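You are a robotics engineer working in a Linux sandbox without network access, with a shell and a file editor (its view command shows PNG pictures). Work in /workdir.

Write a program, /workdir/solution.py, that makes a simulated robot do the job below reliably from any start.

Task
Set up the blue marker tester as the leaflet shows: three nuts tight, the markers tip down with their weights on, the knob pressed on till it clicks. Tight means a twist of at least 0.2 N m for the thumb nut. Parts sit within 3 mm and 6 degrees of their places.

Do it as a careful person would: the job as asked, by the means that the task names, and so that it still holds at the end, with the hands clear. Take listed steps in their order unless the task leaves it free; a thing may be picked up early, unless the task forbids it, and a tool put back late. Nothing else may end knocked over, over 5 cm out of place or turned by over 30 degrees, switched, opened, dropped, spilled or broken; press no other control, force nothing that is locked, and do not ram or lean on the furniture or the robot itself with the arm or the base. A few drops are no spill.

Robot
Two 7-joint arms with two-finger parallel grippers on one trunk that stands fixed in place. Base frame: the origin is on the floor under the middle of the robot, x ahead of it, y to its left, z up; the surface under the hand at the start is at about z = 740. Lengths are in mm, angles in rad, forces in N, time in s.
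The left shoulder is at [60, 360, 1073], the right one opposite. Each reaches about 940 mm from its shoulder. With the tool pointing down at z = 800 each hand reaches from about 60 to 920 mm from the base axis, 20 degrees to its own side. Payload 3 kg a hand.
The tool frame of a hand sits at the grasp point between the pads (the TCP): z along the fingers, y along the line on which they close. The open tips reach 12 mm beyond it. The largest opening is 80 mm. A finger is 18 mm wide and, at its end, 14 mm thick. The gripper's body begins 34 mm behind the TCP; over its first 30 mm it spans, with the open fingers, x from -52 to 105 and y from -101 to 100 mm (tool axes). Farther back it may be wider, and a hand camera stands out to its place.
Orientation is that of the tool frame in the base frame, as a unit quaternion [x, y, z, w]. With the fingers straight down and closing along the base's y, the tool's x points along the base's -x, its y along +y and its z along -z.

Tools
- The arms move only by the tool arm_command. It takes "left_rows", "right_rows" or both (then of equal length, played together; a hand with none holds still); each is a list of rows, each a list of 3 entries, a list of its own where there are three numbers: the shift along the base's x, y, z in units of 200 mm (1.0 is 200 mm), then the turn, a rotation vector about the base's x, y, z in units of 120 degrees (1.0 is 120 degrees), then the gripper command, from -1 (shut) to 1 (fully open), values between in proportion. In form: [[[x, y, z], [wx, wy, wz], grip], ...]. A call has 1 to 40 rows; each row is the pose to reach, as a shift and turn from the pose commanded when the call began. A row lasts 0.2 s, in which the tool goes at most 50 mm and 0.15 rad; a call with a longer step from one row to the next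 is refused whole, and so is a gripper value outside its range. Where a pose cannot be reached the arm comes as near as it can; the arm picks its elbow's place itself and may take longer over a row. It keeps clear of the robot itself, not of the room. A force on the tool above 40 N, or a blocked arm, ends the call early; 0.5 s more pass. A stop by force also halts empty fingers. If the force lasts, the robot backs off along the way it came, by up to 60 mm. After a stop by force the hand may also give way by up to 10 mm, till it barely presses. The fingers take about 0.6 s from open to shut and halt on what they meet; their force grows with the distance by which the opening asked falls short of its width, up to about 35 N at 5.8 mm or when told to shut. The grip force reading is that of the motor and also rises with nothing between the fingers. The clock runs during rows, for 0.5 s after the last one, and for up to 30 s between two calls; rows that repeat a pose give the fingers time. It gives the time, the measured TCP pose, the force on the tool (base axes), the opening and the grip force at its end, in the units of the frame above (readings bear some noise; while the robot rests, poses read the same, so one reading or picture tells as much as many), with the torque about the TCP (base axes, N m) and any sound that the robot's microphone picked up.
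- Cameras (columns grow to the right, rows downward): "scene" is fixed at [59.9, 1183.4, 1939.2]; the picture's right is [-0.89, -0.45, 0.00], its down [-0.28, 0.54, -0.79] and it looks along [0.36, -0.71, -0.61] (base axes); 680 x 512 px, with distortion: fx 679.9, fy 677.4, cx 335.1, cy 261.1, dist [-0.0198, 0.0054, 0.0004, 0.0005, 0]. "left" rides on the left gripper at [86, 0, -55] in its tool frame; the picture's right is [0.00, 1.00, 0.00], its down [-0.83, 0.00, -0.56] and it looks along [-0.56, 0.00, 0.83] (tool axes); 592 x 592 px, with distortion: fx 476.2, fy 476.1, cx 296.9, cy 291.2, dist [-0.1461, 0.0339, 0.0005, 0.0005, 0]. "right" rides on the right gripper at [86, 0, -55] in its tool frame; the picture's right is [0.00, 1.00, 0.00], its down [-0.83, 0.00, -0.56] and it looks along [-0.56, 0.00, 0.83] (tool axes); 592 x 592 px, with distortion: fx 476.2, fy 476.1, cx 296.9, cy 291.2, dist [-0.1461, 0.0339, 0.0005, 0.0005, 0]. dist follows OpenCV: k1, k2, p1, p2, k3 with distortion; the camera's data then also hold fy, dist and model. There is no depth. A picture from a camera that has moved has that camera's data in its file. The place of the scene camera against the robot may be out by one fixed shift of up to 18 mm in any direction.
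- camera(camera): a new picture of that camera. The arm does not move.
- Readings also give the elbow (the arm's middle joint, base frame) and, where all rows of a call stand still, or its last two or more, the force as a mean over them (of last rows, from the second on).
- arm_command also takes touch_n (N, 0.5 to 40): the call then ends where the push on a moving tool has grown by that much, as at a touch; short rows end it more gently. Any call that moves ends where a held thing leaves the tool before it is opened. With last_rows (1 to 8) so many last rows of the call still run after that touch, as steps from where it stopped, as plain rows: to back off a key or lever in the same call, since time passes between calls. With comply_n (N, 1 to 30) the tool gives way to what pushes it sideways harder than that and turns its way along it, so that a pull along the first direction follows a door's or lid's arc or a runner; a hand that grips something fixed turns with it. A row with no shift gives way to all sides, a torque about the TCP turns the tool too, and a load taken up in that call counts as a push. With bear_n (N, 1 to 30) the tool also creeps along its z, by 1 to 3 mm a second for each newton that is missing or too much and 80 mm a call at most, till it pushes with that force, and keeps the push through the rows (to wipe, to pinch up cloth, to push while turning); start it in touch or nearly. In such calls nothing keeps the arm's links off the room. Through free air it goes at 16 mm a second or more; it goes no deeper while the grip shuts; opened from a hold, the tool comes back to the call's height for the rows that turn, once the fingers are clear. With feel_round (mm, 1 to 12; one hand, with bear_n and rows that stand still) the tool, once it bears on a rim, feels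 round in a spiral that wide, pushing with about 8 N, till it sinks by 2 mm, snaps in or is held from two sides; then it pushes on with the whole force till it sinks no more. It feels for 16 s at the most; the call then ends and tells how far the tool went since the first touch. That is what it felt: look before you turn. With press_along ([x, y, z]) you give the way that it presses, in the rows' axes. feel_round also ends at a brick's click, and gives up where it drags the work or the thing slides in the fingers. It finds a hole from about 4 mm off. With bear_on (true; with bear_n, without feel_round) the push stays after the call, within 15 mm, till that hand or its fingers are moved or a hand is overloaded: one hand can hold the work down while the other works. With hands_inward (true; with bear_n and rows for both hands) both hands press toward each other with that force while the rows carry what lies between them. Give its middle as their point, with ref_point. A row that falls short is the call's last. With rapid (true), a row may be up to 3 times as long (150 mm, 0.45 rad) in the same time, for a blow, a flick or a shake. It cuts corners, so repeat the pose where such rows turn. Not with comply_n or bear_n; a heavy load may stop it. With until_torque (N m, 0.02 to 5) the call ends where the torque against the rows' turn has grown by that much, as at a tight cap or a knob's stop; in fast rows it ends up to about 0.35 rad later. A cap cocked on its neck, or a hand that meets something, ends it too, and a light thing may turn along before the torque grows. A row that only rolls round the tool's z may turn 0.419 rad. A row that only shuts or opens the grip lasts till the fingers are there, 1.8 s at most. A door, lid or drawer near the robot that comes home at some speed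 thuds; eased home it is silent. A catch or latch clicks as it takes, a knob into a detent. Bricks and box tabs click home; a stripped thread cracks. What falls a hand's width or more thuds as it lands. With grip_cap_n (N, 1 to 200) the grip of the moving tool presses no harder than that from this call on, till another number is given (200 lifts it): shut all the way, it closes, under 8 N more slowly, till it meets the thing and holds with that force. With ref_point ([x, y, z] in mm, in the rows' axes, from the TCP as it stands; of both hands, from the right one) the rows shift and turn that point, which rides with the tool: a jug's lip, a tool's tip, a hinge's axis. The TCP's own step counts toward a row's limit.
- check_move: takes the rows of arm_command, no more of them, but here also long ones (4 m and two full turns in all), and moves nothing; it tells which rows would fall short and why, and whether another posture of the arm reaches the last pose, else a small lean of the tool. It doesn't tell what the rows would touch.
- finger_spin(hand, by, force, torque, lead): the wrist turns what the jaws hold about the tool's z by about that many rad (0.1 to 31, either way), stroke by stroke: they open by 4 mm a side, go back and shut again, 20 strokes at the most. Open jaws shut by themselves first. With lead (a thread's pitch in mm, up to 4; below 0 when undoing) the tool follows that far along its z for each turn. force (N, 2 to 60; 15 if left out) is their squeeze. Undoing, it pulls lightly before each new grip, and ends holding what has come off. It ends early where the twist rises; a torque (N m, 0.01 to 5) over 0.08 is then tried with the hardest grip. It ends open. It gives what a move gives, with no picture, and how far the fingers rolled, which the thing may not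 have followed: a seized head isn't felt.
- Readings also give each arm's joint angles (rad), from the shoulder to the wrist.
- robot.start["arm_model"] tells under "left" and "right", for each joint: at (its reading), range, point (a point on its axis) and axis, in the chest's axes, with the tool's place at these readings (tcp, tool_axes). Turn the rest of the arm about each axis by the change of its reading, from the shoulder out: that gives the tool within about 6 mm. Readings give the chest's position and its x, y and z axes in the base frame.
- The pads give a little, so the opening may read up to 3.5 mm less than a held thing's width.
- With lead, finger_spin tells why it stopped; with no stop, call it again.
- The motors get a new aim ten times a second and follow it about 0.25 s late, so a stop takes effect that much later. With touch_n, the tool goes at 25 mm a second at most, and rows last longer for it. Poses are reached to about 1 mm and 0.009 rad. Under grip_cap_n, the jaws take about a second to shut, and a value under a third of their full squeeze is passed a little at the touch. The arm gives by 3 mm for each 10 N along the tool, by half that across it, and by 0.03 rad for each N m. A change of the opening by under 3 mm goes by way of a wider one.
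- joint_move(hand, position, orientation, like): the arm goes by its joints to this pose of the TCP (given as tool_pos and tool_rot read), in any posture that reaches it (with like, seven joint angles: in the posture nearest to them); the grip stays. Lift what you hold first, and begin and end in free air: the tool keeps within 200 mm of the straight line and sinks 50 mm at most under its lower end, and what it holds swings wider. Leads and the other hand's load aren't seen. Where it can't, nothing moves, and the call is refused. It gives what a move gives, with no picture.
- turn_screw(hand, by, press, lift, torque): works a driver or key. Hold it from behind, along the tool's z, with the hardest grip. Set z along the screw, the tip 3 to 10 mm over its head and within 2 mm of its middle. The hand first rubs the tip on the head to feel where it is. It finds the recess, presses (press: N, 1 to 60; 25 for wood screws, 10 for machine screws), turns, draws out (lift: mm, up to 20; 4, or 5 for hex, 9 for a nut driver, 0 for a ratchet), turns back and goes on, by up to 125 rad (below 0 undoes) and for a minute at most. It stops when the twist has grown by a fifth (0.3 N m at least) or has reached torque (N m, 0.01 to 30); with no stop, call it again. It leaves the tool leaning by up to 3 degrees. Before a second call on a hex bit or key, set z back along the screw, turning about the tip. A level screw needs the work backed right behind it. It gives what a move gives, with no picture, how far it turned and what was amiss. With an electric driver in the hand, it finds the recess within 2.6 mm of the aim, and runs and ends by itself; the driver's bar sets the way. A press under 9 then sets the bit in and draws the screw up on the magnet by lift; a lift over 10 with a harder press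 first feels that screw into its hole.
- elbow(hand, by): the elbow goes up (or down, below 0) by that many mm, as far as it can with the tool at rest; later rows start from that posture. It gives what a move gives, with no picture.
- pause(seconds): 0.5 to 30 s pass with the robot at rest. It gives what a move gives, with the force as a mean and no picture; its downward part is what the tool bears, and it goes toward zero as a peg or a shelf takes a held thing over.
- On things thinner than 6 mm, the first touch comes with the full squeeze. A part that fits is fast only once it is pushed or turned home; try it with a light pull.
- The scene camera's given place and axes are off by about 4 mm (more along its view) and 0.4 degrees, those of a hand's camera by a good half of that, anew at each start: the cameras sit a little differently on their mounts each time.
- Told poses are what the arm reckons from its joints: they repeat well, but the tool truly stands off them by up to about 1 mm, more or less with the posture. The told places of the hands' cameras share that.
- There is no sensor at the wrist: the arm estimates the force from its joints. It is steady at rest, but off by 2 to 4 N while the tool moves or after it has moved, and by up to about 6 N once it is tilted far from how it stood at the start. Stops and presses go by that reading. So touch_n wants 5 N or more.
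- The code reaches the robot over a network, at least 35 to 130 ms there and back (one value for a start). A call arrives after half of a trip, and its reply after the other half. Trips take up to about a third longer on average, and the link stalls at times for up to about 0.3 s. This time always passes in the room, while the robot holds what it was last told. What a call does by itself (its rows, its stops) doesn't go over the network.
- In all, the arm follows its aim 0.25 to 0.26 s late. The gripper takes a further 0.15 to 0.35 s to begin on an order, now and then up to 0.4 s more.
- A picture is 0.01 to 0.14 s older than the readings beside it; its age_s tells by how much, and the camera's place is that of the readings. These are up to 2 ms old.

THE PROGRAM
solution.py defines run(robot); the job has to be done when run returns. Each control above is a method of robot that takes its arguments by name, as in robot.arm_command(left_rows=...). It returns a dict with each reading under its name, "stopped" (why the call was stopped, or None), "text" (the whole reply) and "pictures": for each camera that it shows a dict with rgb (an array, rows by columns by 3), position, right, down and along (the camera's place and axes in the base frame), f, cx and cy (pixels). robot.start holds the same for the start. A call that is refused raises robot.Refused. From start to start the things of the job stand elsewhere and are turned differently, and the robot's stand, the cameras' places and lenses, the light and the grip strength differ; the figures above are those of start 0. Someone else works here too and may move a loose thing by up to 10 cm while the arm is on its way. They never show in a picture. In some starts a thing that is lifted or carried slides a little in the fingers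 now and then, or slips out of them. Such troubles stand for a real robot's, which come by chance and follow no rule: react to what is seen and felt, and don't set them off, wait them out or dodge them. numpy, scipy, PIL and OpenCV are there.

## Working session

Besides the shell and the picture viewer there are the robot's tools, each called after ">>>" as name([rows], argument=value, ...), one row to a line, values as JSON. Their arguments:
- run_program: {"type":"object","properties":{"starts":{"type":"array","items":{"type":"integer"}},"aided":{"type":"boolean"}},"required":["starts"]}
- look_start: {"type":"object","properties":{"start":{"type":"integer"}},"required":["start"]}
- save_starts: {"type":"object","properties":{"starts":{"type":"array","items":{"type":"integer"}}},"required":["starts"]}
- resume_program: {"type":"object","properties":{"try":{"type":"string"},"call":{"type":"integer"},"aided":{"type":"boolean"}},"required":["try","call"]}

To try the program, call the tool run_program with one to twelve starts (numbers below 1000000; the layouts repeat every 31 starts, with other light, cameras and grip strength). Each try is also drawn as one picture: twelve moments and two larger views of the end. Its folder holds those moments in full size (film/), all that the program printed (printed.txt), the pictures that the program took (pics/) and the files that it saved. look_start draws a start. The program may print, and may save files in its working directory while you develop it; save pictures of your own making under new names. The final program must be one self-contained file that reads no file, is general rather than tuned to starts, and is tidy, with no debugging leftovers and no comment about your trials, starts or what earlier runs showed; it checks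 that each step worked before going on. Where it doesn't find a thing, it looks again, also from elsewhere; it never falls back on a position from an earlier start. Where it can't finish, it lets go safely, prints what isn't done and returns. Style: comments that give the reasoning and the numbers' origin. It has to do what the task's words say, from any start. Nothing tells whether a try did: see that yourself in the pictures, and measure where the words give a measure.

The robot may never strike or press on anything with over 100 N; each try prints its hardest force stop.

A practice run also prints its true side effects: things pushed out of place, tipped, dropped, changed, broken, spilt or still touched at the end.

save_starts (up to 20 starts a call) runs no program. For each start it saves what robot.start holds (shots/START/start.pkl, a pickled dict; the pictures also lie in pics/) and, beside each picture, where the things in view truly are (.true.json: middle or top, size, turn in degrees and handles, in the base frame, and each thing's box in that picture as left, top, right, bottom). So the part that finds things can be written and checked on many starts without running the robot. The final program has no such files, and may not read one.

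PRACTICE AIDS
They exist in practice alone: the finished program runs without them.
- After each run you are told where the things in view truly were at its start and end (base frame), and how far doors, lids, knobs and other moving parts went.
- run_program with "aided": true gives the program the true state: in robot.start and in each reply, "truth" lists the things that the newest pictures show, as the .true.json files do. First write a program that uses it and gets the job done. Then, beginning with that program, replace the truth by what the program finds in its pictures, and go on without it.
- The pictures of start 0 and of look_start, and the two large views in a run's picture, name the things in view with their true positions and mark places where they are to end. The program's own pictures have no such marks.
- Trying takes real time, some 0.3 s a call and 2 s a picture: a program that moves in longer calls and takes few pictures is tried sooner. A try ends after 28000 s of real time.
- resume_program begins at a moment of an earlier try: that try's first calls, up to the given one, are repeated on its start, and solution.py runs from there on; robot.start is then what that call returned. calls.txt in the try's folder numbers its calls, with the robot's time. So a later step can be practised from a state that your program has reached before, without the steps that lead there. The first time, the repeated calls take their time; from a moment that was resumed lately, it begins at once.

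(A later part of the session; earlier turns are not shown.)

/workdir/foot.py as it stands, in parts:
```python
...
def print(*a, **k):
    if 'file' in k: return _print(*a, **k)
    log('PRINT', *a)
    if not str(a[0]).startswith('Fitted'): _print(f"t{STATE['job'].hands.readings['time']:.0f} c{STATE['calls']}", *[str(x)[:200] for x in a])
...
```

```bash
cd /workdir; cat src/s8_scene.py
```

```text
# ---------------------------------------------------------------- the scene

MOVABLE = MARKER, PILLAR, DISC, BAR, *SMALL_KINDS  # those that are the most trouble to move come first
DEAR = 14  # the price of a move above which it is better to set the part down elsewhere first


class Scene:
    """What is known about the things on the table, and what can be done with them."""

    def __init__(self):
        self.things, self.ghosts, self.ground, self.tester = [], [], BARE_TABLE, None

    def without(self, *gone):
        return [thing for thing in self.things if thing not in gone]

    def less(self, *gone):
        """The scene as it would be without some things."""
        other = copy.copy(self)
        other.things = self.without(*gone)
        return other

    def relief(self, *gone):
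        return Relief(self.ground, self.without(*gone))

    def room(self, *gone):
        return Room(self.relief(*gone))

    def loose(self, *kinds):
        return [thing for thing in self.things if thing.kind in kinds and not thing.fitted]

    def missing(self, *kinds):
        return [kind for kind in kinds for _ in range(kind.count - sum(thing.kind is kind for thing in self.things))]

    def goal(self, step):
        return self.tester.pose @ Pose([*step.at, step.seat])

    # ---- seeing

    def take_stock(self, views):
        """Keeps what still lies where it lay, and looks for the rest: the large things by their
        footprints, pillars and markers on the board, and then all that is left anywhere."""
        first = not self.tester
        if first:
            self.tester = Thing(TESTER, find_flat(TESTER, views, *blue_maps(views), range(-45, 45, 5))[0], fitted=True)
            self.things = [self.tester]
        else:
            steady(views, [self.tester, *self.loose(BOARD)], self.relief())
        for thing in self.loose(BOARD, *MOVABLE):
            pose = self.find_again(thing, views)
            if not pose:
                self.things.remove(thing)
            elif not agree(thing.kind, pose, thing.pose, 2):
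                thing.pose = pose
        covered, bare = mat_maps(views)
        for kind in self.missing(BOARD, DISC, BAR):
            self.find_large(kind, views, covered, bare)
        if first:
            steady(views, self.things, self.relief())
            for thing in self.things:
                thing.pose = fit(thing.kind.shape, thing.pose, views, FLAT, cover=self.relief(thing))[0]
            self.ground = foreign_ground(covered, bare, self.relief(), self.tester.pose)
        self.find_racked(views)
        self.things += find_parts(views, self.things, self.ground, self.missing(*SMALL_KINDS, PILLAR, MARKER), self.ghosts)
        self.name_colours(views)

    def find_large(self, kind, views, covered, bare):
        known = self.relief()
        free = known.heights == TABLE
        yaws = {BOARD: range(-180, 180, 4), DISC: [0], BAR: range(0, 180, 4)}[kind]
        pose, score = find_flat(kind, views, covered * free, np.maximum(bare, 0.7 * ~free).astype(np.float32), yaws, known)
        if score > SEEN:
            self.things.append(Thing(kind, pose))

    def find_racked(self, views):
        for board in self.loose(BOARD):
            places = [Thing(PILLAR, board.pose @ Pose([*at, 35])) for at in PILLAR_PEGS]
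            places += [Thing(MARKER, board.pose @ Pose([*at, 70])) for at in RACK_HOLES]
            vacant = [thing for thing in places if all(
                np.linalg.norm(thing.pose.p - other.pose.p) > 14 for other in self.loose(thing.kind))]
            for thing, (pose, score) in sorted(((thing, self.refit(thing, views)) for thing in vacant), key=lambda entry: -entry[1][1]):
                if score > SEEN and self.missing(thing.kind):
                    self.things.append(Thing(thing.kind, pose))

    def name_colours(self, views):
        """There is one marker of each colour; those without a name get the names that suit them best."""
        markers = [marker for marker in self.loose(MARKER) if not marker.colour]
        shares = [colour_shares(views, marker.pose, self.relief(marker)) for marker in markers]
        names = itertools.permutations({'black', 'blue', 'red'} - {thing.colour for thing in self.things}, len(markers))
        for marker, name in zip(markers, max(names, key=lambda order: sum(map(dict.get, shares, order)))):
            marker.colour = name

    def refit(self, thing, views):
        """The fit of a thing from the pose that it should have, and its score."""
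        kind, cover = thing.kind, self.relief(thing)
        if thing.lodged:
            doubt = [1, 1, 3, 2, 2, 0.5]
        else:
            doubt = [3, 3, 0, *[2 * (kind in (PILLAR, MARKER) and thing.pose.tilt < 20)] * 2, 3]
        # Of a tall part the upper end is what shows, and what matters.
        focus = thing.pose([0, 0, max(kind.top - 20, 0) * (thing.pose.tilt < 20) * kind.turned])
        near = best_views(views, focus, cover) if len(views) > 2 and kind.turned else views
        density = 1.4 if len(views) > 2 else 2.2
        return fit(kind.shape, thing.pose, [view.closer(thing.pose.p, kind.size + 20, density) for view in near],
                   doubt, (12, *WIDE), cover)

    def find_again(self, thing, views, reach=9):
        """Where the views show a thing that was known before, or None if it isn't there."""
        if thing.lodged or thing.kind.size > 30:
            pose, score = self.refit(thing, views)
            return pose if score > SEEN else None
        site = Site(views, thing.pose.p, self.without(thing), self.relief(thing), thing.kind.size + 13 + reach)
        worth, pose = site.identify(thing.kind, reach, thing.pose) if site.views else (0, None)
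        return pose if worth > LIKELY else None

    def drift(self, view, *gone):
        """The arm's reckoning is off by up to 1 mm, by its posture. This gives the shift from the map to
        where the tester and the parts that sit snugly on it are for the arm as it stands."""
        anchors = [thing for thing in self.things if thing.fitted and thing.kind in (TESTER, KNOB, DISC, NUT, PILLAR)]
        centre = self.tester.pose.p
        return fit(Group(anchors, centre), Pose(centre), [view], [1.2, 1.2, 0.5, 0, 0, 0.2], (12, *WIDE),
                   self.relief(*gone))[0] @ Pose(-centre)

    def sight(self, step, view, held):
        """A step's goal, and the middle of the mouth that leads to it, as this view shows them."""
        drift = self.drift(view, held)
        mouth = self.tester.pose([*step.at, step.mouth])
        mate = min((thing for thing in self.things if thing.fitted and thing.kind is step.mate),
                   key=lambda thing: np.linalg.norm(thing.pose.p - mouth))
        play = 2 if step.mate is MARKER else 0.8
        seen = fit(mate.kind.shape, drift @ mate.pose, [view.closer(drift(mouth), 24, 2.5)], [play, play, 0.2, 0, 0, 0],
                   WIDE, self.relief(mate, held))[0]
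        mouth = seen(mate.pose.inverse()(mouth))
        goal = drift @ self.goal(step)
        # A bush is set at its place on the tester, whatever the play of the bar, and its marker plumb
        # under it. A marker leans a little, and its weight takes out half of that.
        follow = {BAR: 0, MARKER: 0.5}.get(step.mate, 1)
        return goal.shifted((mouth - goal.p) * [follow, follow, 0]), mouth

    # ---- planning

    def parts_for(self, step):
        """Those nearest to the tester come first, since it grows round them."""
        return sorted((thing for thing in self.loose(step.kind) if thing.colour == step.colour),
                      key=lambda thing: np.linalg.norm((thing.pose.p - self.tester.pose.p)[:2]))

    def riders(self, thing):
        """The parts that lie or lean on a thing."""
        top = grown(Relief(BARE_TABLE, [thing]).heights, 1.5)
        found = []
        for other in self.loose(*MOVABLE):
            points = other.skin()
            below = top[cell_of(points)]
            aloft = leans(other.pose) or points[:, 2].min() > TABLE + 3
            if aloft and other.pose.p[2] > thing.pose.p[2] - 3 * (not leans(thing.pose)) and other is not thing and np.any(
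                    (below > TABLE) & (np.abs(points[:, 2] - below) < 2.5)):
                found.append(other)
        return found

    def choose(self, step):
        """A part for the step and the plan that takes it straight to its place; None for what there isn't."""
        offers = []
        for thing in self.parts_for(step):
            rests = seated_at(step.kind, self.goal(step).shifted(step.left_over * UP), step.depth + 30)
            plan = None if self.riders(thing) else plan_move(self.room(thing), thing, rests)
            if plan and (plan.price < DEAR or thing.moves):
                return thing, plan
            aside = self.plan_aside(thing)
            if plan and not (aside and aside.price + 8 < plan.price):
                offers.append((plan.price, thing, plan))
            else:
                offers.append((aside.price + 8 if aside else 99, thing, None))
        return min(offers, key=lambda offer: offer[0])[1:] if offers else (None, None)

    def plan_aside(self, thing, *gone):
        """The plan that sets a thing down on a bare place, were those others gone."""
        if any(rider not in gone for rider in self.riders(thing)):
            return None
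        room = self.room(thing, *gone)
        return plan_move(room, thing, self.rests(room, thing))

    def rests(self, room, thing):
        goal = self.tester.pose.p
        return on_table(room, thing, free_spots(self.relief(thing), thing.kind, thing.pose.p, goal), goal)

    def parking_place(self, arm):
        """Where a hand can best set down what it holds. An upright marker can only go back to its rack."""
        kind, room, bound, best = arm.thing.kind, self.room(arm.thing), 99, arm.source
        for extra, ps, Rs, rise in self.rests(room, arm.thing)(arm.grasp) if kind is not MARKER or best.tilt > 20 else ():
            bound, place, _ = room.cheapest(arm.side, ps, Rs, extra + posture_prices(arm.side, ps, Rs, rise),
                                            kind.width, [kind.width + RELEASE], bound)
            best = place @ arm.grasp.tool.inverse() if place else best
        return best

    def neighbours(self, thing):
        return [other for kind in MOVABLE for other in self.loose(kind) if other is not thing
                and np.linalg.norm(other.pose.p - thing.pose.p) < other.kind.size + 130]

    def next_aside(self, thing, waiting=()):
        """What has to be set aside next so that this thing can be, with its plan; None if there is no way."""
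        plan = self.plan_aside(thing)
        if plan and plan.price < 2 * DEAR:
            return thing, plan
        gone = [other for other in self.neighbours(thing) if other not in waiting]
        freest = self.plan_aside(thing, *gone) if len(waiting) < 3 else None
        for other in list(gone) if freest else ():
            trial = self.plan_aside(thing, *(rest for rest in gone if rest is not other))
            if trial and trial.price < max(1.5 * DEAR, freest.price + 4):
                gone.remove(other)
        for other in gone[::-1] if freest else ():
            found = self.next_aside(other, (*waiting, thing))
            if found:
                return found
        return (thing, plan) if plan else None

    def choose_rake(self, thing):
        """A marker and the plan to take it, such that it can rake this thing out; None if there is no way.
        The hand leans outward for reach, with its camera on top."""
        if thing.kind not in SMALL_KINDS or self.riders(thing):
            return None
        sides = sorted(SIDES, key=lambda side: side != nearer_side(thing.pose.p))
        markers = sorted(self.loose(MARKER), key=lambda marker: np.linalg.norm(marker.pose.p - thing.pose.p))
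        for side, pitch, marker in itertools.product(sides, (37, 20), markers):
            stay = seated_at(MARKER, marker.pose, 60)
            plan = plan_move(self.room(marker), marker,
                             lambda grasp: stay(grasp) * bool(grasp.pitch == pitch and grasp.tool.p[2] > 50), [side])
            if plan and Rake(self.relief(thing, marker), side, plan.grasp.tool.inverse(), thing).plan():
                return marker, plan
        return None

    def urgent(self, steps):
        """Goes through the steps in thought, and gives the parts that had better be set aside at once:
        they won't go straight to their places, and will be harder to get at when they are due."""
        future, found = self, []
        for step in steps:
            thing, plan = future.choose(step)
            if thing and not plan:
                now, then = self.plan_aside(thing), future.plan_aside(thing)
                if not then or now and now.price + 1 < then.price:
                    found.append(thing)
            future = future.less(thing)
            future.things.append(Thing(step.kind, self.goal(step), fitted=True))
        return found


def leans(pose):
    return abs(pose.tilt - 90 * round(pose.tilt / 90)) > 4


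def change(kind, old, new):
    """The least motion that takes a part from one pose to another that looks the same as new."""
    if kind.turned:
        R = swing(old.axis, new.axis * (-1 if kind.two_ended and new.axis @ old.axis < 0 else 1))
    else:
        R = min((new.R @ about_z(a) @ old.R.T for a in (0, 180)), key=lambda R: -np.trace(R))
    return Pose(new.p, R) @ Pose(-old.p)


def agree(kind, one, other, mm, degrees=10):
    return (np.linalg.norm(one.p - other.p) < mm
            and np.degrees(np.linalg.norm(turn_vector(change(kind, one, other).R))) < degrees)
```

```bash
cd /workdir; cat src/s9_job.py; cat foot.py
```

```text
# ---------------------------------------------------------------- the job

# The survey: where the left and the right camera go, from the tester's middle, and the hands' yaw and
# pitch. From 400 mm over the mat each place is seen twice or more; the last two stops look straight
# down into the gap behind the tester.
SURVEY = (((-270, 400), (-270, 20), 0, 18), ((-270, 200), (-270, -200), 0, 18),
          ((-90, 170), (-70, -220), 0, 15), ((-70, 400), (-90, 20), 0, 15),
          ((110, 380), (110, 20), 180, 34), ((110, 170), (110, -190), 180, 34))
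SURVEY_SHIFTS = (0, 0), (-25, -50), (20, 50), (-40, 20), (10, -90)  # so that no survey repeats the last
HOVER = 18      # mm over a mouth from which the camera sees past the held part
TIGHT = 0.2     # N m, as the task asks
NEARLY_OFF = 2.7  # mm: the 3 that are allowed, less what the pictures may err
MOST_FAILURES = 6  # of one step


class Job:
    def __init__(self, robot):
        self.hands, self.scene, self.steps = Hands(robot), Scene(), leaflet()
        self.surveys, self.exact = 0, False

    @property
    def undone(self):
        return [step for step in self.steps if not step.thing]

    def work(self):
        """Whatever goes wrong, the answer is the same: empty the hands, look at everything again, go on."""
        while self.undone and self.undone[0].failures < MOST_FAILURES:
            try:
                self.empty_hands()
                self.survey()
                for thing in self.scene.urgent(self.undone):
                    self.get_out(thing)
                for step in self.undone:
                    self.perform(step)
                self.exact = self.inspect()
            except Trouble as trouble:
                print(f'Looking again: {trouble}.')
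                for step in self.undone[:1]:
                    step.failures += 1

    def empty_hands(self):
        """Sets down what is held, and lifts both hands clear."""
        for arm in self.hands.arms.values():
            if arm.thing:
                arm.look_past_load()
                self.set_down(arm, self.scene.parking_place(arm))
            elif not arm.opening:
                arm.let_go()
            arm.park(self.scene.room())

    def finish(self):
        """Leaves the hands empty and clear. What can't be taken to a bare place is lowered where it is."""
        for attempt in range(4):
            with contextlib.suppress(Trouble):
                for arm in self.hands.arms.values():
                    if arm.thing and attempt > 1:
                        arm.feel(arm.pose, arm.pose.at_height(TABLE))
                        arm.let_go()
                return self.empty_hands()

    # ---- looking

    def rough_centre(self):
        """The tester is the one large blue thing in the first pictures."""
        if self.scene.tester:
            return self.scene.tester.pose.p[:2]
        views = [View(picture, Pose(picture['position'], np.array([picture[axis] for axis in ('right', 'down', 'along')]).T),
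                      colour_cast([picture])) for picture in self.hands.robot.start['pictures'].values()]
        return footprint_matches(TESTER, *blue_maps(views), range(-45, 45, 5))[0].p[:2]

    def survey(self):
        centre = self.rough_centre() + SURVEY_SHIFTS[self.surveys % len(SURVEY_SHIFTS)]
        self.surveys += 1
        shots = {arm: [] for arm in self.hands.arms.values()}
        for *places, yaw, pitch in SURVEY:
            paths = {arm: arm.leg(arm.pose, looking_from(arm.side, np.r_[centre + at, TABLE + 400], yaw, pitch), opening=80)
                     for arm, at in zip(shots, places)}
            stop = self.hands.drive({arm: rows + rows[-1:] * 2 for arm, rows in paths.items()})
            if stop:
                raise Trouble(f'an arm met something: {stop}')
            for arm in shots:
                shots[arm].append(arm.picture())
        for arm in shots:
            if not arm.mount:
                pictures = [picture for picture, _, _ in shots[arm]]
                arm.mount, arm.cast = true_mount(pictures[:3], arm.width)[0], colour_cast(pictures)
        self.scene.take_stock([arm.view(*shot) for arm in shots for shot in shots[arm]])

    def examine(self, arm, thing, tool, opening=None, reach=9):
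        """Looks at a thing from close by, and gives its pose or None. If it isn't as expected, or
        leans on something, a second picture from another side decides."""
        scene, views = self.scene.less(arm.thing), []
        room, relief = scene.room(), scene.relief(thing)
        top = thing.pose.p + max(thing.skin(4)[:, 2].max() - thing.pose.p[2] - 20, 0) * UP
        while len(views) < 2:
            arm.travel(room, vantage(room, relief, arm.side, tool, opening or arm.width, top, views, arm.bulk), opening)
            views.append(arm.look_past_load() if arm.thing else arm.look())
            seen = scene.find_again(thing, views, reach)
            if seen and agree(thing.kind, seen, thing.pose, 4) and not leans(seen):
                break
        return seen

    def follow(self, arm, thing, tool, reach=9):
        """Notes where a thing that was just moved has come to."""
        seen = self.examine(arm, thing, tool, reach=reach)
        if not seen:
            raise self.lose(thing)
        thing.pose = seen

    def lose(self, thing):
        self.scene.things.remove(thing)
        self.scene.ghosts.append(thing)
        return Trouble(f'the {thing.kind.name} is not where it was')

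    def look_at_weights(self):
        """Two views from opposite sides, so that the camera's errors cancel, each trued to the tester."""
        scene, centre = self.scene, self.scene.goal(self.steps[-2]).p
        room, views = scene.room(), []
        arm = self.hands.use(nearer_side(centre), room)
        for yaw in 180, 0:
            arm.travel(room, vantage(room, scene.relief(), arm.side, Pose(centre + 90 * UP, about_z(yaw) @ DOWN), 60, centre), 60)
            views.append(arm.look())
            views[-1].camera = scene.drift(views[-1]).inverse() @ views[-1].camera
        return views

    def inspect(self):
        """The plays of bar, bush and marker add up at the weights, and if these sit right, so does all
        that is under them. One that is nearly 3 mm off is shifted. Tells whether all are within that."""
        for tries_left in 4, 3, 2, 1, 0:
            views, offs = self.look_at_weights(), {}
            for step in self.steps[-3:]:
                weight, goal = step.thing, self.scene.goal(step)
                seen, score = self.scene.refit(weight, views)
                if score < SEEN or abs(seen.p[2] - goal.p[2]) > 3:
                    weight.fitted, step.thing = False, None
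                    raise Trouble(f'{step.title} is not on its marker')
                offs[step] = (seen.p - goal.p) * [1, 1, 0]
                weight.pose = goal.shifted(offs[step])
            astray = [step for step, off in offs.items() if np.linalg.norm(off) > NEARLY_OFF]
            if not astray or not tries_left:
                return max(map(np.linalg.norm, offs.values())) < 3
            for step in astray:
                self.tip_over(step, offs[step])

    def tip_over(self, step, off):
        """A loaded marker leans away from its tip and may slide its bush to the end of their play. The weight
        then stands 3 mm off, and more by 0.7 times what the tip is off. Leaning to the other side, it stands
        off by as much less, and the bush stays put if it is left right over the tip."""
        weight, step.thing = step.thing, None
        weight.fitted = False
        tip = np.clip((np.linalg.norm(off) - 3) / 0.7, 0.2, 0.9)
        plan = plan_move(self.scene.room(weight), weight, seated_at(WEIGHT, weight.pose, 20))
        if arm := plan and self.take(weight, plan, lift=0):
            weight.pose = self.scene.goal(step).shifted(-(1.5 + tip) * unit(off))
            arm.thing = None
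            arm.move(arm.pose.shifted((weight.pose.p - arm.load.p) * [1, 1, 0]), 2)
            arm.let_go()
        weight.fitted, step.thing = True, weight

    # ---- moving parts

    def take(self, thing, plan, lift=18):
        """Grips a thing and gives the arm; gives None if it lies otherwise than the plan has it."""
        scene, kind = self.scene, thing.kind
        arm = self.hands.use(plan.side, scene.room())
        seen = self.examine(arm, thing, plan.pick, plan.opening)
        if not seen:
            # A part that a new survey has found again at a doubtful place is tried by touch.
            if not haunted(scene.ghosts, kind, thing.pose):
                raise self.lose(thing)
            seen = thing.pose
        moved, same = change(kind, thing.pose, seen), agree(kind, seen, thing.pose, 6)
        thing.pose, pick, room = seen, moved @ plan.pick, scene.room(thing)
        if not same or room.sinking(arm.side, pick.p[None], pick.R[None], kind.width, plan.opening)[0, 0] > 0.5:
            return None
        barred, thing.barred = thing.barred, (*thing.barred, (plan.side, plan.grasp.pitch))
        arm.travel(scene.room(), pick.shifted(18 * approach(pick.R) + 10 * UP), plan.opening)
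        if arm.land(room, pick) > 3:
            raise Trouble(f'the fingers met something at the {kind.name}')
        arm.set_fingers(0)
        if not arm.grips(kind):
            raise self.lose(thing)
        # The pads centre the part between them and square it up.
        arm.thing, arm.grasp, arm.source, thing.barred = thing, plan.grasp, moved @ plan.source, barred
        arm.held = Pose(arm.pose.inverse()(seen.p) * [1, 0, 1], plan.grasp.tool.R.T)
        arm.move(arm.pose.shifted(lift * approach(pick.R)), 8)
        return arm

    def set_down(self, arm, target):
        thing = arm.thing
        if arm.land(self.scene.room(thing), arm.carrying(target), beyond=3) > 12:
            raise Trouble(f'the place meant for the {thing.kind.name} is taken')
        thing.pose = target if target is arm.source else at_rest(thing.kind, arm.load)
        thing.lodged, thing.barred = False, ()
        arm.let_go()

    def set_aside(self, thing, plan):
        if arm := self.take(thing, plan):
            self.set_down(arm, plan.target)
            thing.moves += 1
            self.follow(arm, thing, arm.pose.shifted(-20 * UP))

    def rake(self, thing, marker, plan):
        """Draws a part out with a marker, stroke by stroke, till a hand can get at it with room to spare."""
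        arm = self.take(marker, plan)
        if not arm:
            return
        scene = self.scene.less(marker)
        rake = functools.partial(Rake, scene.relief(thing), arm.side)
        stroke = rake(arm.held, thing).plan()
        for _ in range(20):
            if not stroke:
                break
            self.follow(arm, thing, stroke[1].shifted(40 * UP), reach=24)
            aside, task = self.scene.plan_aside(thing), rake(arm.held, thing)
            stroke = None if aside and (aside.picking < 7 or task.arrived) else task.plan()
            if stroke:
                start, end, place = stroke
                arm.travel(scene.room(), start.shifted(38 * UP))
                if not arm.feel(arm.pose, start):
                    arm.feel(start, end)
                    thing.pose, thing.barred = at_rest(thing.kind, Pose([*place, 0], thing.pose.R)), ()
                # Backing off first keeps the marker from dragging the part up with it.
                back = arm.pose.shifted(2 * unit(start.p - end.p))
                arm.feel(arm.pose, back, back.shifted(38 * UP), force=2 * TOUCH)
        arm.look_past_load()
        self.set_down(arm, arm.source)

    def make_way(self, thing):
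        """Sets aside the thing or the next one that is in its way. Raking is better than laying markers down."""
        found = self.scene.next_aside(thing)
        if (not found or found[0].kind is MARKER or len(thing.barred) > 1) and (tool := self.scene.choose_rake(thing)):
            self.rake(thing, *tool)
        elif found:
            self.set_aside(*found)
        else:
            thing.barred = ()
            raise Trouble(f'no way to get at the {thing.kind.name}')

    def get_out(self, thing):
        moves = thing.moves
        for _ in range(10):
            if thing.moves == moves:
                self.make_way(thing)

    def fetch(self, step):
        """Gets the step's part into a hand, in a grasp with which it can be fitted."""
        for _ in range(14):
            thing, plan = self.scene.choose(step)
            if not thing:
                raise Trouble(f'no {step.kind.name} is to be seen')
            if not plan:
                self.make_way(thing)
            elif arm := self.take(thing, plan):
                return arm, plan
        raise Trouble(f'no grasp suits the {step.kind.name}')

    # ---- fitting parts

    def perform(self, step):
        goal = self.scene.goal(step)
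        thing = next((thing for thing in self.parts_for_goal(step)), None)
        if not thing:
            arm, plan = self.fetch(step)
            thing = arm.thing
            self.insert(arm, step, arm.carrying(plan.target))
            self.check(arm, step, thing, step.left_over)
        if step.kind is NUT:
            self.check(self.tighten(step, thing), step, thing, 0)
        thing.pose, thing.fitted, step.thing = goal, True, thing
        print(f'Fitted {step.title}.')

    def parts_for_goal(self, step):
        """After trouble, the part may be at its place already."""
        for thing in self.scene.parts_for(step):
            off = thing.pose.p - self.scene.goal(step).p
            if np.hypot(*off[:2]) < 5 and -3 < off[2] < step.left_over + 2.5 and (self.hands.clicked or step.kind is not KNOB):
                yield thing

    def aim(self, arm, step, room):
        """From the hover, gives the tool poses that have the part upright at the mouth and at the goal."""
        for _ in range(3):
            goal, mouth = self.scene.sight(step, arm.look_past_load(), arm.thing)
            upright = change(step.kind, arm.load, goal) @ arm.load
            entry = arm.carrying(Pose(mouth - step.kind.bottom * UP, upright.R))
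            length, angle = sweep(arm.side, arm.pose, entry.shifted(HOVER * UP))
            if length < 5 and angle < 0.05:
                break
            arm.travel(room, entry.shifted(HOVER * UP))
        return entry, arm.carrying(upright).shifted(step.left_over * UP)

    def insert(self, arm, step, place):
        """Lowers the part by touch. Once it is 5 mm in, it is steered to its place on the tester: parts with
        play would else add their errors up. If it stops short, the hand feels round for the way in."""
        thing, room = arm.thing, self.scene.room(arm.thing)
        arm.travel(room, place.shifted((step.depth - step.left_over + HOVER) * UP))
        for attempt in range(3):
            entry, home = self.aim(arm, step, room)
            thing.pose, thing.lodged = self.scene.goal(step).shifted(step.left_over * UP), True
            arm.move(entry.shifted(4 * UP), 8)
            inside = entry.shifted(-min(5, step.depth - step.left_over) * UP)
            # Each call starts from the measured pose, so a halt just short of home takes out the arm's error.
            halt = home.shifted(3 * UP)
            if inside.p[2] < halt.p[2] + 5:
                arm.feel(arm.pose, inside, home, home.shifted(-4 * UP), force=TOUCH + 6 * (step.kind is KNOB))
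            elif not arm.feel(arm.pose, inside, halt):
                arm.feel(arm.pose, halt, home.shifted(-4 * UP))
            if self.short(arm, step, home) and attempt:
                arm.play([(arm.pose, 0)] * 2, bear_n=12 + 10 * (step.kind is KNOB), feel_round=4, press_along=[0, 0, -1])
                arm.feel(arm.pose, arm.pose.at_height(home.p[2] - 4))
            if not self.short(arm, step, home):
                return arm.let_go()
            arm.move(entry.shifted(HOVER * UP), 8)
        raise Trouble(f"{step.title} doesn't go home")

    def short(self, arm, step, home):
        if step.kind is KNOB:
            return not self.hands.clicked
        return arm.pose.p[2] - home.p[2] > (1.8 if step.kind is NUT else 3)

    def check(self, arm, step, thing, height):
        """Looks whether the part, now let go, sits where it should."""
        goal = thing.pose = self.scene.goal(step).shifted(height * UP)
        self.follow(arm, thing, arm.pose.shifted(-20 * UP))
        if not agree(step.kind, thing.pose, goal, 4, 6):
            raise Trouble(f"{step.title} doesn't sit right")

    def tighten(self, step, nut):
        """Turns a nut down stroke by stroke, within the angle in which the hand has room."""
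        side, start, degrees = plan_strokes(self.scene.room(nut), self.scene.goal(step))
        if not degrees:
            raise Trouble(f'no room to turn {step.title}')
        arm, wide = self.hands.use(side, self.scene.room()), NUT.width + RELEASE
        seen = self.examine(arm, nut, start, wide)
        if not seen:
            raise self.lose(nut)
        start = start.shifted((seen.p - self.scene.goal(step).p) * [1, 1, 0])
        arm.travel(self.scene.room(), start.shifted(28 * UP), wide)
        if arm.land(self.scene.room(nut), start) > 3:
            raise Trouble(f'the fingers met something at {step.title}')
        arm.set_fingers(0)
        if not arm.grips(NUT):
            raise Trouble(f'{step.title} is not on its thread')
        # All but the last tenth of a turn of the thread runs free.
        stroke, free = np.radians(degrees), 2 * np.pi * (step.left_over / PITCH - 0.1)
        if seen.p[2] > self.scene.goal(step).p[2] + step.left_over / 2:
            strokes = int(free / stroke) + 1
            arm.run_down(free / strokes, strokes)
        # The torque that is asked must be met twice, since one reading may be wrong. Two more strokes
        # then add a margin, as far as the pads hold.
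        met = 0
        for _ in range(int(free / min(stroke, np.pi / 2)) + 4):
            met += arm.twist(min(stroke, np.pi / 2), TIGHT)
            if met == 2:
                for _ in range(2):
                    arm.twist(min(stroke, 1.1), TIGHT + 0.15)
                arm.let_go()
                return arm
        raise Trouble(f"{step.title} doesn't get tight")


def run(robot):
    job = Job(robot)
    try:
        job.work()
    finally:
        job.finish()
        if job.undone:
            print('Not done: ' + ', '.join(step.title for step in job.undone) + '.')
        else:
            print('The tester is set up.' if job.exact else 'All is fitted, but a weight may be over 3 mm off its place.')


# ================================================================ DEV FOOTER
import pickle, time, traceback
np.set_printoptions(precision=1, suppress=True, linewidth=220)
LOG = open('log.txt', 'w')
SHOTS, STATE = [], dict(truth=None, job=None, calls=0, tag='', pics=0)
TRUE = {'ring': 'thrust ring', 'nut': 'thumb nut', 'bush': 'guide bush', 'weight': 'load weight', 'knob': 'knob', 'disc': 'test disc',
        'bar': 'bridge bar', 'marker': 'test marker', 'pillar': 'pillar', 'board': 'board', 'tester': 'tester'}
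def log(*a):
    job = STATE['job']
    print(f"[{job.hands.readings['time'] if job else 0:6.1f} c{STATE['calls']}]", *a, file=LOG, flush=True)
def fp(p): return 'None' if p is None else f'{p.p} T{p.tilt:.1f}'
def vs_truth(kind, pose):
    ts = [t for t in STATE['truth'] or [] if TRUE[kind.name] in t['name']]
    if pose is None or not ts: return ''
    t = min(ts, key=lambda t: np.linalg.norm(pose.p - t['centre']))
    return f" err {pose.p - t['centre']} trueT{t['tilt']}" if np.linalg.norm(pose.p - t['centre']) < 30 else ' (no truth)'
class Spy:
    def __init__(s, robot): s.r, s.start, s.Refused = robot, robot.start, robot.Refused
    def camera(s, **k):
        r = s.r.camera(**k); STATE['calls'] += 1; STATE['truth'] = r.get('truth'); return r
    def __getattr__(s, name):
        def call(**k):
            STATE['calls'] += 1
            r = getattr(s.r, name)(**k)
            h = 'left' if 'left_rows' in k or k.get('hand') == 'left' else 'right'
            extra = [l[:160] for l in r['text'].split('\n') if not l.startswith(('left_', 'right_', 'chest', 'time', 'right joints', 'left joints', 'truth', 'stopped in', 'stops so'))]
            opts = {a: b for a, b in k.items() if 'rows' not in a}
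            print(f"      . {r['time']} c{STATE['calls']} {h[0]} n{len(k.get(h + '_rows', []))} {opts or ''} p{r[h + '_tool_pos']} F{r[h + '_contact_force']} T{r[h + '_torque']} w{r[h + '_grip_width']} g{r[h + '_finger_force']:.0f} e{r[h + '_elbow'][2]:.0f}",
                  (r['stopped'] or '')[:110], extra or '', file=LOG, flush=True)
            return r
        return call
def wrap(owner, name, after=None, before=None):
    get = (lambda: owner[name]) if isinstance(owner, dict) else (lambda: getattr(owner, name))
    f = get()
    def g(*a, **k):
        if before: before(*a, **k)
        t = time.process_time(); r = f(*a, **k)
        if after: log(f'{name}:', after(r, *a, **k), f'({time.process_time() - t:.1f}s)')
        return r
    owner.__setitem__(name, g) if isinstance(owner, dict) else setattr(owner, name, g)
def pack(things): return [(t.kind.name, t.pose.p, t.pose.R, t.colour, t.lodged, t.fitted) for t in things]
def keep(r, arm):
    job = STATE['job']
    SHOTS.append(dict(hand=arm.side, pic={**r[0], 'rgb': cv2.imencode('.png', r[0]['rgb'])[1]}, tool=(r[1].p, r[1].R), width=r[2], truth=STATE['truth'], call=STATE['calls'],
                      things=pack(job.scene.things), held=arm.thing and (job.scene.things.index(arm.thing), arm.held.p, arm.held.R),
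                      step=job.steps.index(job.undone[0]) if job.undone else 18))
    return f'#{len(SHOTS) - 1}'
def plan_text(p): return 'None' if not p else f'{p.side} price {p.price:.1f} pitch {p.grasp.pitch} at {p.grasp.tool.p} open {p.opening:.0f} pick {p.pick.p} lean {180 - p.pick.tilt:.0f} yaw {p.pick.yaw + 180:.0f} place {p.place.p} lean {180 - p.place.tilt:.0f} yaw {p.place.yaw + 180:.0f}'
wrap(Arm, 'picture', keep)
wrap(Scene, 'take_stock', lambda r, s, v: ''.join(f'\n    {t.colour}{t.kind.name} {fp(t.pose)}' for t in s.things if not t.fitted or t is s.tester) + f'\n    missing {[k.name for k in s.missing(*MOVABLE)]}')
wrap(Scene, 'urgent', lambda r, s, st: [f'{t.kind.name} {fp(t.pose)}' for t in r])
wrap(Scene, 'refit', lambda r, s, t, v: f'{t.kind.name} {fp(r[0])} score {r[1]:.2f}')
wrap(Scene, 'drift', lambda r, s, *a: f'{r(s.tester.pose.p) - s.tester.pose.p} yaw {r.yaw:.2f}')
wrap(Scene, 'sight', lambda r, s, st, *a: f'goal {r[0].p} mouth {r[1]}')
wrap(Arm, 'look_past_load', lambda r, a: f'held {a.held.p} load {fp(a.load)}' + vs_truth(a.thing.kind, a.load), lambda a: log('   before: held', a.held.p, fp(a.load)))
wrap(Rake, 'plan', lambda r, k: r and f'{fp(r[0])} -> {fp(r[1])} part to {r[2]}')
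wrap(Job, 'rake', None, lambda j, t, m, p: print('RAKE', t.kind.name, t.pose.p))
wrap(Job, 'examine', lambda r, j, a, t, *x, **k: f'{t.kind.name} was {fp(t.pose)} seen {fp(r)}' + vs_truth(t.kind, r))
wrap(Job, 'take', None, lambda j, t, p, **k: log('TAKE', t.colour + t.kind.name, fp(t.pose), plan_text(p)))
wrap(Job, 'tip_over', None, lambda j, t, s: print('TIP', t.title[4:5], s))
wrap(Job, 'set_aside', None, lambda j, t, p: log('ASIDE', t.kind.name))
wrap(Job, 'perform', None, lambda j, s: log('STEP', s.title))
wrap(Job, 'short', lambda r, j, a, s, h: f'{r} {a.pose.p - h.p}')
wrap(globals(), 'plan_strokes', lambda r, *a: f'{r[0]} {fp(r[1])} {r[2]}')
wrap(globals(), 'true_mount', lambda r, *a: f'{r[0].p} {r[1]:.2f}')
_init = Job.__init__
def _new(j, robot): _init(j, robot); STATE['job'] = j
Job.__init__ = _new
_print, _run = print, run
def print(*a, **k):
    if 'file' in k: return _print(*a, **k)
    log('PRINT', *a)
    if not str(a[0]).startswith('Fitted'): _print(f"t{STATE['job'].hands.readings['time']:.0f} c{STATE['calls']}", *[str(x)[:200] for x in a])
def run(robot):
    try:
        _run(Spy(robot))
    except Exception:
        _print(traceback.format_exc()[-1500:]); log(traceback.format_exc())
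    job = STATE['job']
    pickle.dump(dict(shots=SHOTS, ground=cv2.imencode('.png', (job.scene.ground - TABLE).astype(np.uint16))[1],
                     cams={s: (a.mount.p, a.mount.R, a.cast) for s, a in job.hands.arms.items() if a.mount}), open('shots.pkl', 'wb'))
```

```bash
cd /workdir; cat dev.py; cat /tmp/w3.py; cat /tmp/ed.py; ls runs | tail -40; ls runs/026_start21
```

```text
import glob,pickle,time,sys
from dv import *
for _f in sorted(glob.glob('/workdir/src/s*.py')): exec(compile(open(_f).read(),_f,'exec'))
np.set_printoptions(precision=2,suppress=True,linewidth=200)
def told(p): 
    U,_,V=np.linalg.svd(np.array([p['right'],p['down'],p['along']]).T); return Pose(p['position'],U@V)
def toolpose(d): return Pose(d['state'][d['hand']+'_tool_pos'],Rot.from_quat(d['state'][d['hand']+'_tool_rot']).as_matrix())
def overlay(view,items,centre=None,half=100,zoom=3,gamma=0.75,size=None,label=None,cover=None):
    im=view.rgb
    if centre is None: c=np.array([296,296]); half=296
    else: c=np.clip(view.project(centre),-200,800).round().astype(int)
    if size: zoom=size/(2*half)
    M=np.array([[zoom,0,(half-c[0]+.5)*zoom-.5],[0,zoom,(half-c[1]+.5)*zoom-.5]],float); n=int(round(2*half*zoom))
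    o=cv2.warpAffine(im,M,(n,n),flags=cv2.INTER_CUBIC); o=(255*(o/max(np.percentile(o,99.5),60)).clip(0,1)**gamma).astype(np.uint8).copy()
    for k,(shape,pose) in enumerate(items):
        _,uv,_=view.outline(shape,pose,cover)
        for q in uv@M[:,:2].T+M[:,2]: cv2.circle(o,(int(q[0]*16),int(q[1]*16)),14,[(255,0,255),(255,255,0),(0,255,255)][k%3],-1,cv2.LINE_AA,4)
    if label: cv2.putText(o,label,(3,14),0,0.45,(255,255,255))
    return o
def tpose(t):
    return Pose(t['centre'],about_z(t['yaw']))
MOUNTS={k:Pose(*v) for k,v in pickle.load(open('/workdir/mounts0.pkl','rb')).items()}
def views_of(n,D,mounts=None):
    casts={h:colour_cast([d['pic'] for d in D[:12] if d['hand']==h]) for h in ('left','right') if any(d['hand']==h for d in D[:12])}
    out=[]
    for d in D:
        tool=toolpose(d); h=d['hand']
        out.append(View(d['pic'],tool@(mounts[h] if mounts else MOUNTS[n,h]),casts[h],[tool(p) for p in finger_hulls(d['state'][h+'_grip_width'])]))
    return out
def load_run(name):
    S=pickle.load(open(f'/workdir/runs/{name}/shots.pkl','rb'))
    for d in S['shots']:
        d['pic']['rgb']=cv2.imdecode(d['pic']['rgb'],1); d['tool']=Pose(*d['tool'])
    S['ground']=cv2.imdecode(S['ground'],-1).astype(np.float32)+TABLE
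    return S
def shot_view(S,i,*blind):
    d=S['shots'][i]; p,R,cast=S['cams'][d['hand']]
    return View(d['pic'],d['tool']@Pose(p,R),cast,[*map(d['tool'],finger_hulls(d['width'])),*blind])
def shot_things(d): return [Thing(globals()[k.upper()],Pose(p,R),c,l,f) for k,p,R,c,l,f in d['things']]
def by_call(S,c): return min(range(len(S['shots'])),key=lambda i:abs(S['shots'][i]['call']-c))
import sys; sys.path.insert(0,'/workdir')
from dev import *
import re
def rounds(run):
    S=load_run(run); L=open(f'/workdir/runs/{run}/log.txt').read().split('\n'); out=[]
    for k,l in enumerate(L):
        if 'drift:' in l and 'refit: weight' in L[k+1] and 'picture' in L[k-1] and 'drift' in L[k-3]:
            j=int(re.search(r'#(\d+)',L[k-1]).group(1)); out.append(j)
    return S,out
def scene_of(S,j):
    sc=Scene(); sc.things=shot_things(S['shots'][j]); sc.ground=S['ground']; sc.tester=sc.things[0]; return sc
def true_offs(d,name,G):
    out=[]
    for g in G:
        c=[np.array(t['centre'][:2])-g for t in d['truth'] if name in t['name'] and np.linalg.norm(np.array(t['centre'][:2])-g)<10 and t['centre'][2]>840]
        out.append(c[0] if c else np.full(2,np.nan))
    return np.array(out)
if __name__=='__main__':
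  E=[]
  for run in sys.argv[1:]:
    S,js=rounds(run); steps=leaflet()
    for j in js[:6]:
        sc=scene_of(S,j); views=[shot_view(S,i) for i in (j-1,j)]
        for v in views: v.camera=sc.drift(v).inverse()@v.camera
        T=np.round(sc.tester.pose.p[:2]/10)*10; G=[T+g for g in GUIDES]
        tw=true_offs(S['shots'][j],'load weight',G); tb=true_offs(S['shots'][j],'guide bush',G)
        tw2=true_offs(S['shots'][j-1],'load weight',G); tw=np.where(np.isnan(tw),tw2,tw)
        row=[]
        for st,t,b in zip(steps[-3:],tw,tb):
            g=sc.goal(st); w=min((x for x in sc.things if x.kind is WEIGHT),key=lambda x:np.linalg.norm(x.pose.p-g.p))
            seen,score=sc.refit(w,views); off=seen.p-g.p; E.append(off[:2]-t)
            row.append(f'{off[0]:+.1f} {off[1]:+.1f} {off[2]:+.1f} s{score:.2f} ({t[0]:+.0f} {t[1]:+.0f} b{b[0]:+.0f} {b[1]:+.0f})')
        print(run[9:],j,' | '.join(row))
    print('   tester err',sc.tester.pose.p-[*T,780],'yaw',round(sc.tester.pose.yaw,2),'eyes',[(v.eye-g.p).round() for v in views])
  E=np.array(E); print(np.nanmean(E,0),np.nanstd(E,0))
def sub(path, old, new):
    path='/workdir/src/'+path+'.py' if '.' not in path else path
    s=open(path).read(); assert s.count(old)==1,(path,old[:60],s.count(old)); open(path,'w').write(s.replace(old,new))
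def span(path, start, end, new):
    path='/workdir/src/'+path+'.py' if '.' not in path else path
    s=open(path).read(); assert s.count(start)==1,(start,s.count(start)); a=s.index(start); b=s.index(end,a) if end else len(s)
    open(path,'w').write(s[:a]+new+s[b:])
014_start22
014_start23
014_start24
014_start25
014_start26
014_start27
014_start28
014_start29
014_start30
015_start14
016_start14
017_start14
018_start14
019_start14
020_start14
021_start2
022_start2
023_start2
024_start105
024_start2
024_start33
024_start40
024_start64
024_start77
025_start0
025_start11
025_start8
025_start9
026_start0
026_start1
026_start12
026_start14
026_start15
026_start21
026_start24
026_start25
026_start3
026_start30
026_start4
026_start9
calls.txt
film
film.png
log.txt
pics
printed.txt
shots.pkl
solution.py
```

View /workdir/start0/pics/000_scene.png

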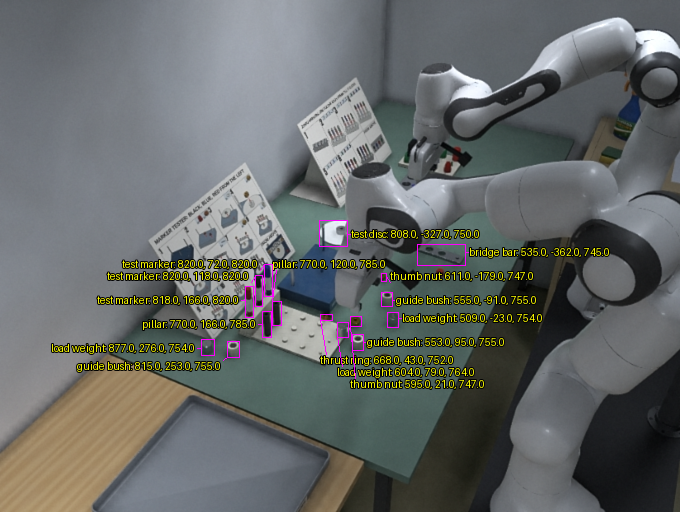

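```bash
cd /workdir; export OMP_NUM_THREADS=1; ls shots | tr '\n' ' '; ls shots/0 shots/0/pics; cat dv.py; python - <<'E'
import json
print(open('/workdir/shots/0/pics/000_scene.true.json').read()[:1500])
E
```

```text
0 1 10 11 12 13 14 15 16 17 18 19 2 20 21 22 23 24 25 26 27 28 29 3 30 4 5 6 7 8 9 shots/0:
pics
start.pkl

shots/0/pics:
000_left.json
000_left.png
000_left.true.json
000_right.json
000_right.png
000_right.true.json
000_scene.json
000_scene.png
000_scene.true.json
import numpy as np, cv2, pickle, glob, json
from PIL import Image
def proj(p,X):
    X=np.asarray(X,float); d=X-np.array(p['position'])
    z=d@np.array(p['along']); x=d@np.array(p['right'])/z; y=d@np.array(p['down'])/z
    k1,k2,p1,p2,k3=p['dist']; r2=x*x+y*y; f=1+k1*r2+k2*r2*r2+k3*r2**3
    xd=x*f+2*p1*x*y+p2*(r2+2*x*x); yd=y*f+p1*(r2+2*y*y)+2*p2*x*y
    return np.stack([p['f']*xd+p['cx'],p['fy']*yd+p['cy']],-1)
def ortho(p,z,x0,x1,y0,y1,s=1.0):
    xs=np.arange(x1,x0,-s); ys=np.arange(y1,y0,-s)
    X=np.stack(np.broadcast_arrays(xs[:,None],ys[None,:],z),-1)
    uv=proj(p,X).astype(np.float32)
    d=X-np.array(p['position']); c=(d@np.array(p['along']))/np.linalg.norm(d,axis=-1)
    uv[c<0.7]=-10
    return cv2.remap(p['rgb'],uv[...,0],uv[...,1],cv2.INTER_LINEAR),uv
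def grid(ims,n,path,scale=1):
    h=max(i.shape[0] for i in ims); w=max(i.shape[1] for i in ims)
    G=np.zeros(((len(ims)+n-1)//n*h,n*w,3),np.uint8)
    for k,i in enumerate(ims): G[k//n*h:k//n*h+i.shape[0],k%n*w:k%n*w+i.shape[1]]=i
    if scale!=1: G=cv2.resize(G,None,fx=scale,fy=scale,interpolation=cv2.INTER_CUBIC if scale>1 else cv2.INTER_AREA)
    Image.fromarray(G).save(path)
def loadpic(path):
    p=json.load(open(path.replace('.png','.json'))); p['rgb']=np.array(Image.open(path).convert('RGB'))
    for k in ('position','right','down','along','dist'): p[k]=np.array(p[k],float)
    return p
from scipy.spatial.transform import Rotation as Rot
def rect(p,o,u,v,ur,vr,s=0.25,gr=10,gain=1.0):
    us=np.arange(ur[0],ur[1],s); vs=np.arange(vr[0],vr[1],s)
    X=np.array(o,float)+us[None,:,None]*np.array(u,float)+vs[:,None,None]*np.array(v,float)
    uv=proj(p,X).astype(np.float32)
    im=cv2.remap(p['rgb'],uv[...,0],uv[...,1],cv2.INTER_CUBIC)
    im=np.clip(im*gain,0,255).astype(np.uint8)
    if gr:
        for a in np.arange(np.ceil(ur[0]/gr)*gr,ur[1],gr):
            c=int(round((a-ur[0])/s)); im[::4,min(c,im.shape[1]-1)]=(255,255,0); cv2.putText(im,f'{a:.0f}',(c+1,10),0,0.35,(255,255,255))
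        for a in np.arange(np.ceil(vr[0]/gr)*gr,vr[1],gr):
            c=int(round((a-vr[0])/s)); im[min(c,im.shape[0]-1),::4]=(255,255,0); cv2.putText(im,f'{a:.0f}',(0,c-1),0,0.35,(255,255,255))
    return im
def ray(p,uv):
    K=np.array([[p['f'],0,p['cx']],[0,p['fy'],p['cy']],[0,0,1]])
    n=cv2.undistortPointsIter(np.array([[uv]],float),K,np.array(p['dist'],float),None,None,(3,30,1e-9))[0,0]
    d=n[0]*np.array(p['right'])+n[1]*np.array(p['down'])+np.array(p['along']); return d/np.linalg.norm(d)
def tri(obs):
    A=np.zeros((3,3));b=np.zeros(3)
    for p,uv in obs:
        d=ray(p,uv);M=np.eye(3)-np.outer(d,d);A+=M;b+=M@np.array(p['position'])
    return np.linalg.solve(A,b)
def dataset(n):
    D=pickle.load(open(glob.glob(f'/workdir/runs/01[234]_start{n}/data.pkl')[0],'rb'))
    th={}
    for d in D:
        for t in d['truth'] or []: th[(t['name'],)+tuple(t['centre'])]=t
    th=list(th.values())
    pil=min((t['centre'] for t in th if t['name']=='pillar'),key=lambda c:c[1])
    T=np.array([round((pil[0]-20)/50)*50,round((pil[1]-210-10)/50)*50+10,780.])
    return D,th,T
{"time_s": 0.0, "things": [{"name": "thrust ring", "centre": [668.0, 43.0, 752.0], "size": [28.0, 27.0, 10.0], "yaw": -63.0, "tilt": 32, "foot_top_z": [738.0, 765.0], "box": [320, 314, 332, 320]}, {"name": "test disc", "centre": [808.0, -327.0, 750.0], "size": [132.0, 132.0, 20.0], "yaw": -86.0, "tilt": 0, "foot_top_z": [740.0, 760.0], "box": [319, 220, 347, 246]}, {"name": "pillar", "centre": [770.0, 166.0, 785.0], "size": [18.0, 17.0, 70.0], "yaw": -90.0, "tilt": 0, "foot_top_z": [750.0, 820.0], "box": [262, 311, 271, 337]}, {"name": "pillar", "centre": [770.0, 120.0, 785.0], "size": [18.0, 17.0, 70.0], "yaw": -90.0, "tilt": 0, "foot_top_z": [750.0, 820.0], "box": [272, 301, 281, 325]}, {"name": "bridge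 bar", "centre": [535.0, -362.0, 745.0], "size": [208.0, 36.0, 10.0], "yaw": 176.0, "tilt": 0, "foot_top_z": [740.0, 750.0], "box": [417, 244, 465, 265]}, {"name": "guide bush", "centre": [555.0, -91.0, 755.0], "size": [28.0, 27.0, 30.0], "yaw": 113.0, "tilt": 0, "foot_top_z": [740.0, 770.0], "box": [381, 292, 392, 306]}, {"name": "test marker", "centre": [820.0, 118.0, 820.0], "size": [16.0, 16.0, 132.0], "yaw": -90.0, "tilt": 1, "foot_top_z": [754.0, 886.0], "box": [255, 275, 262, 306]}, {"name": "load weight", "centre": [877.0, 276.0, 754.0], "size": [26.0, 26.0, 28.0], "yaw": 167.0, "tilt": 0, "foot_top_z": [740.0, 768.0], "box": [201, 339, 214, 355]}, {"name": "guide bush", "centre": [815.0, 253.0, 755.0], "size": [28.0, 27.0, 30.0], "yaw": 31.0, "tilt": 0, "foot_top_z":
```

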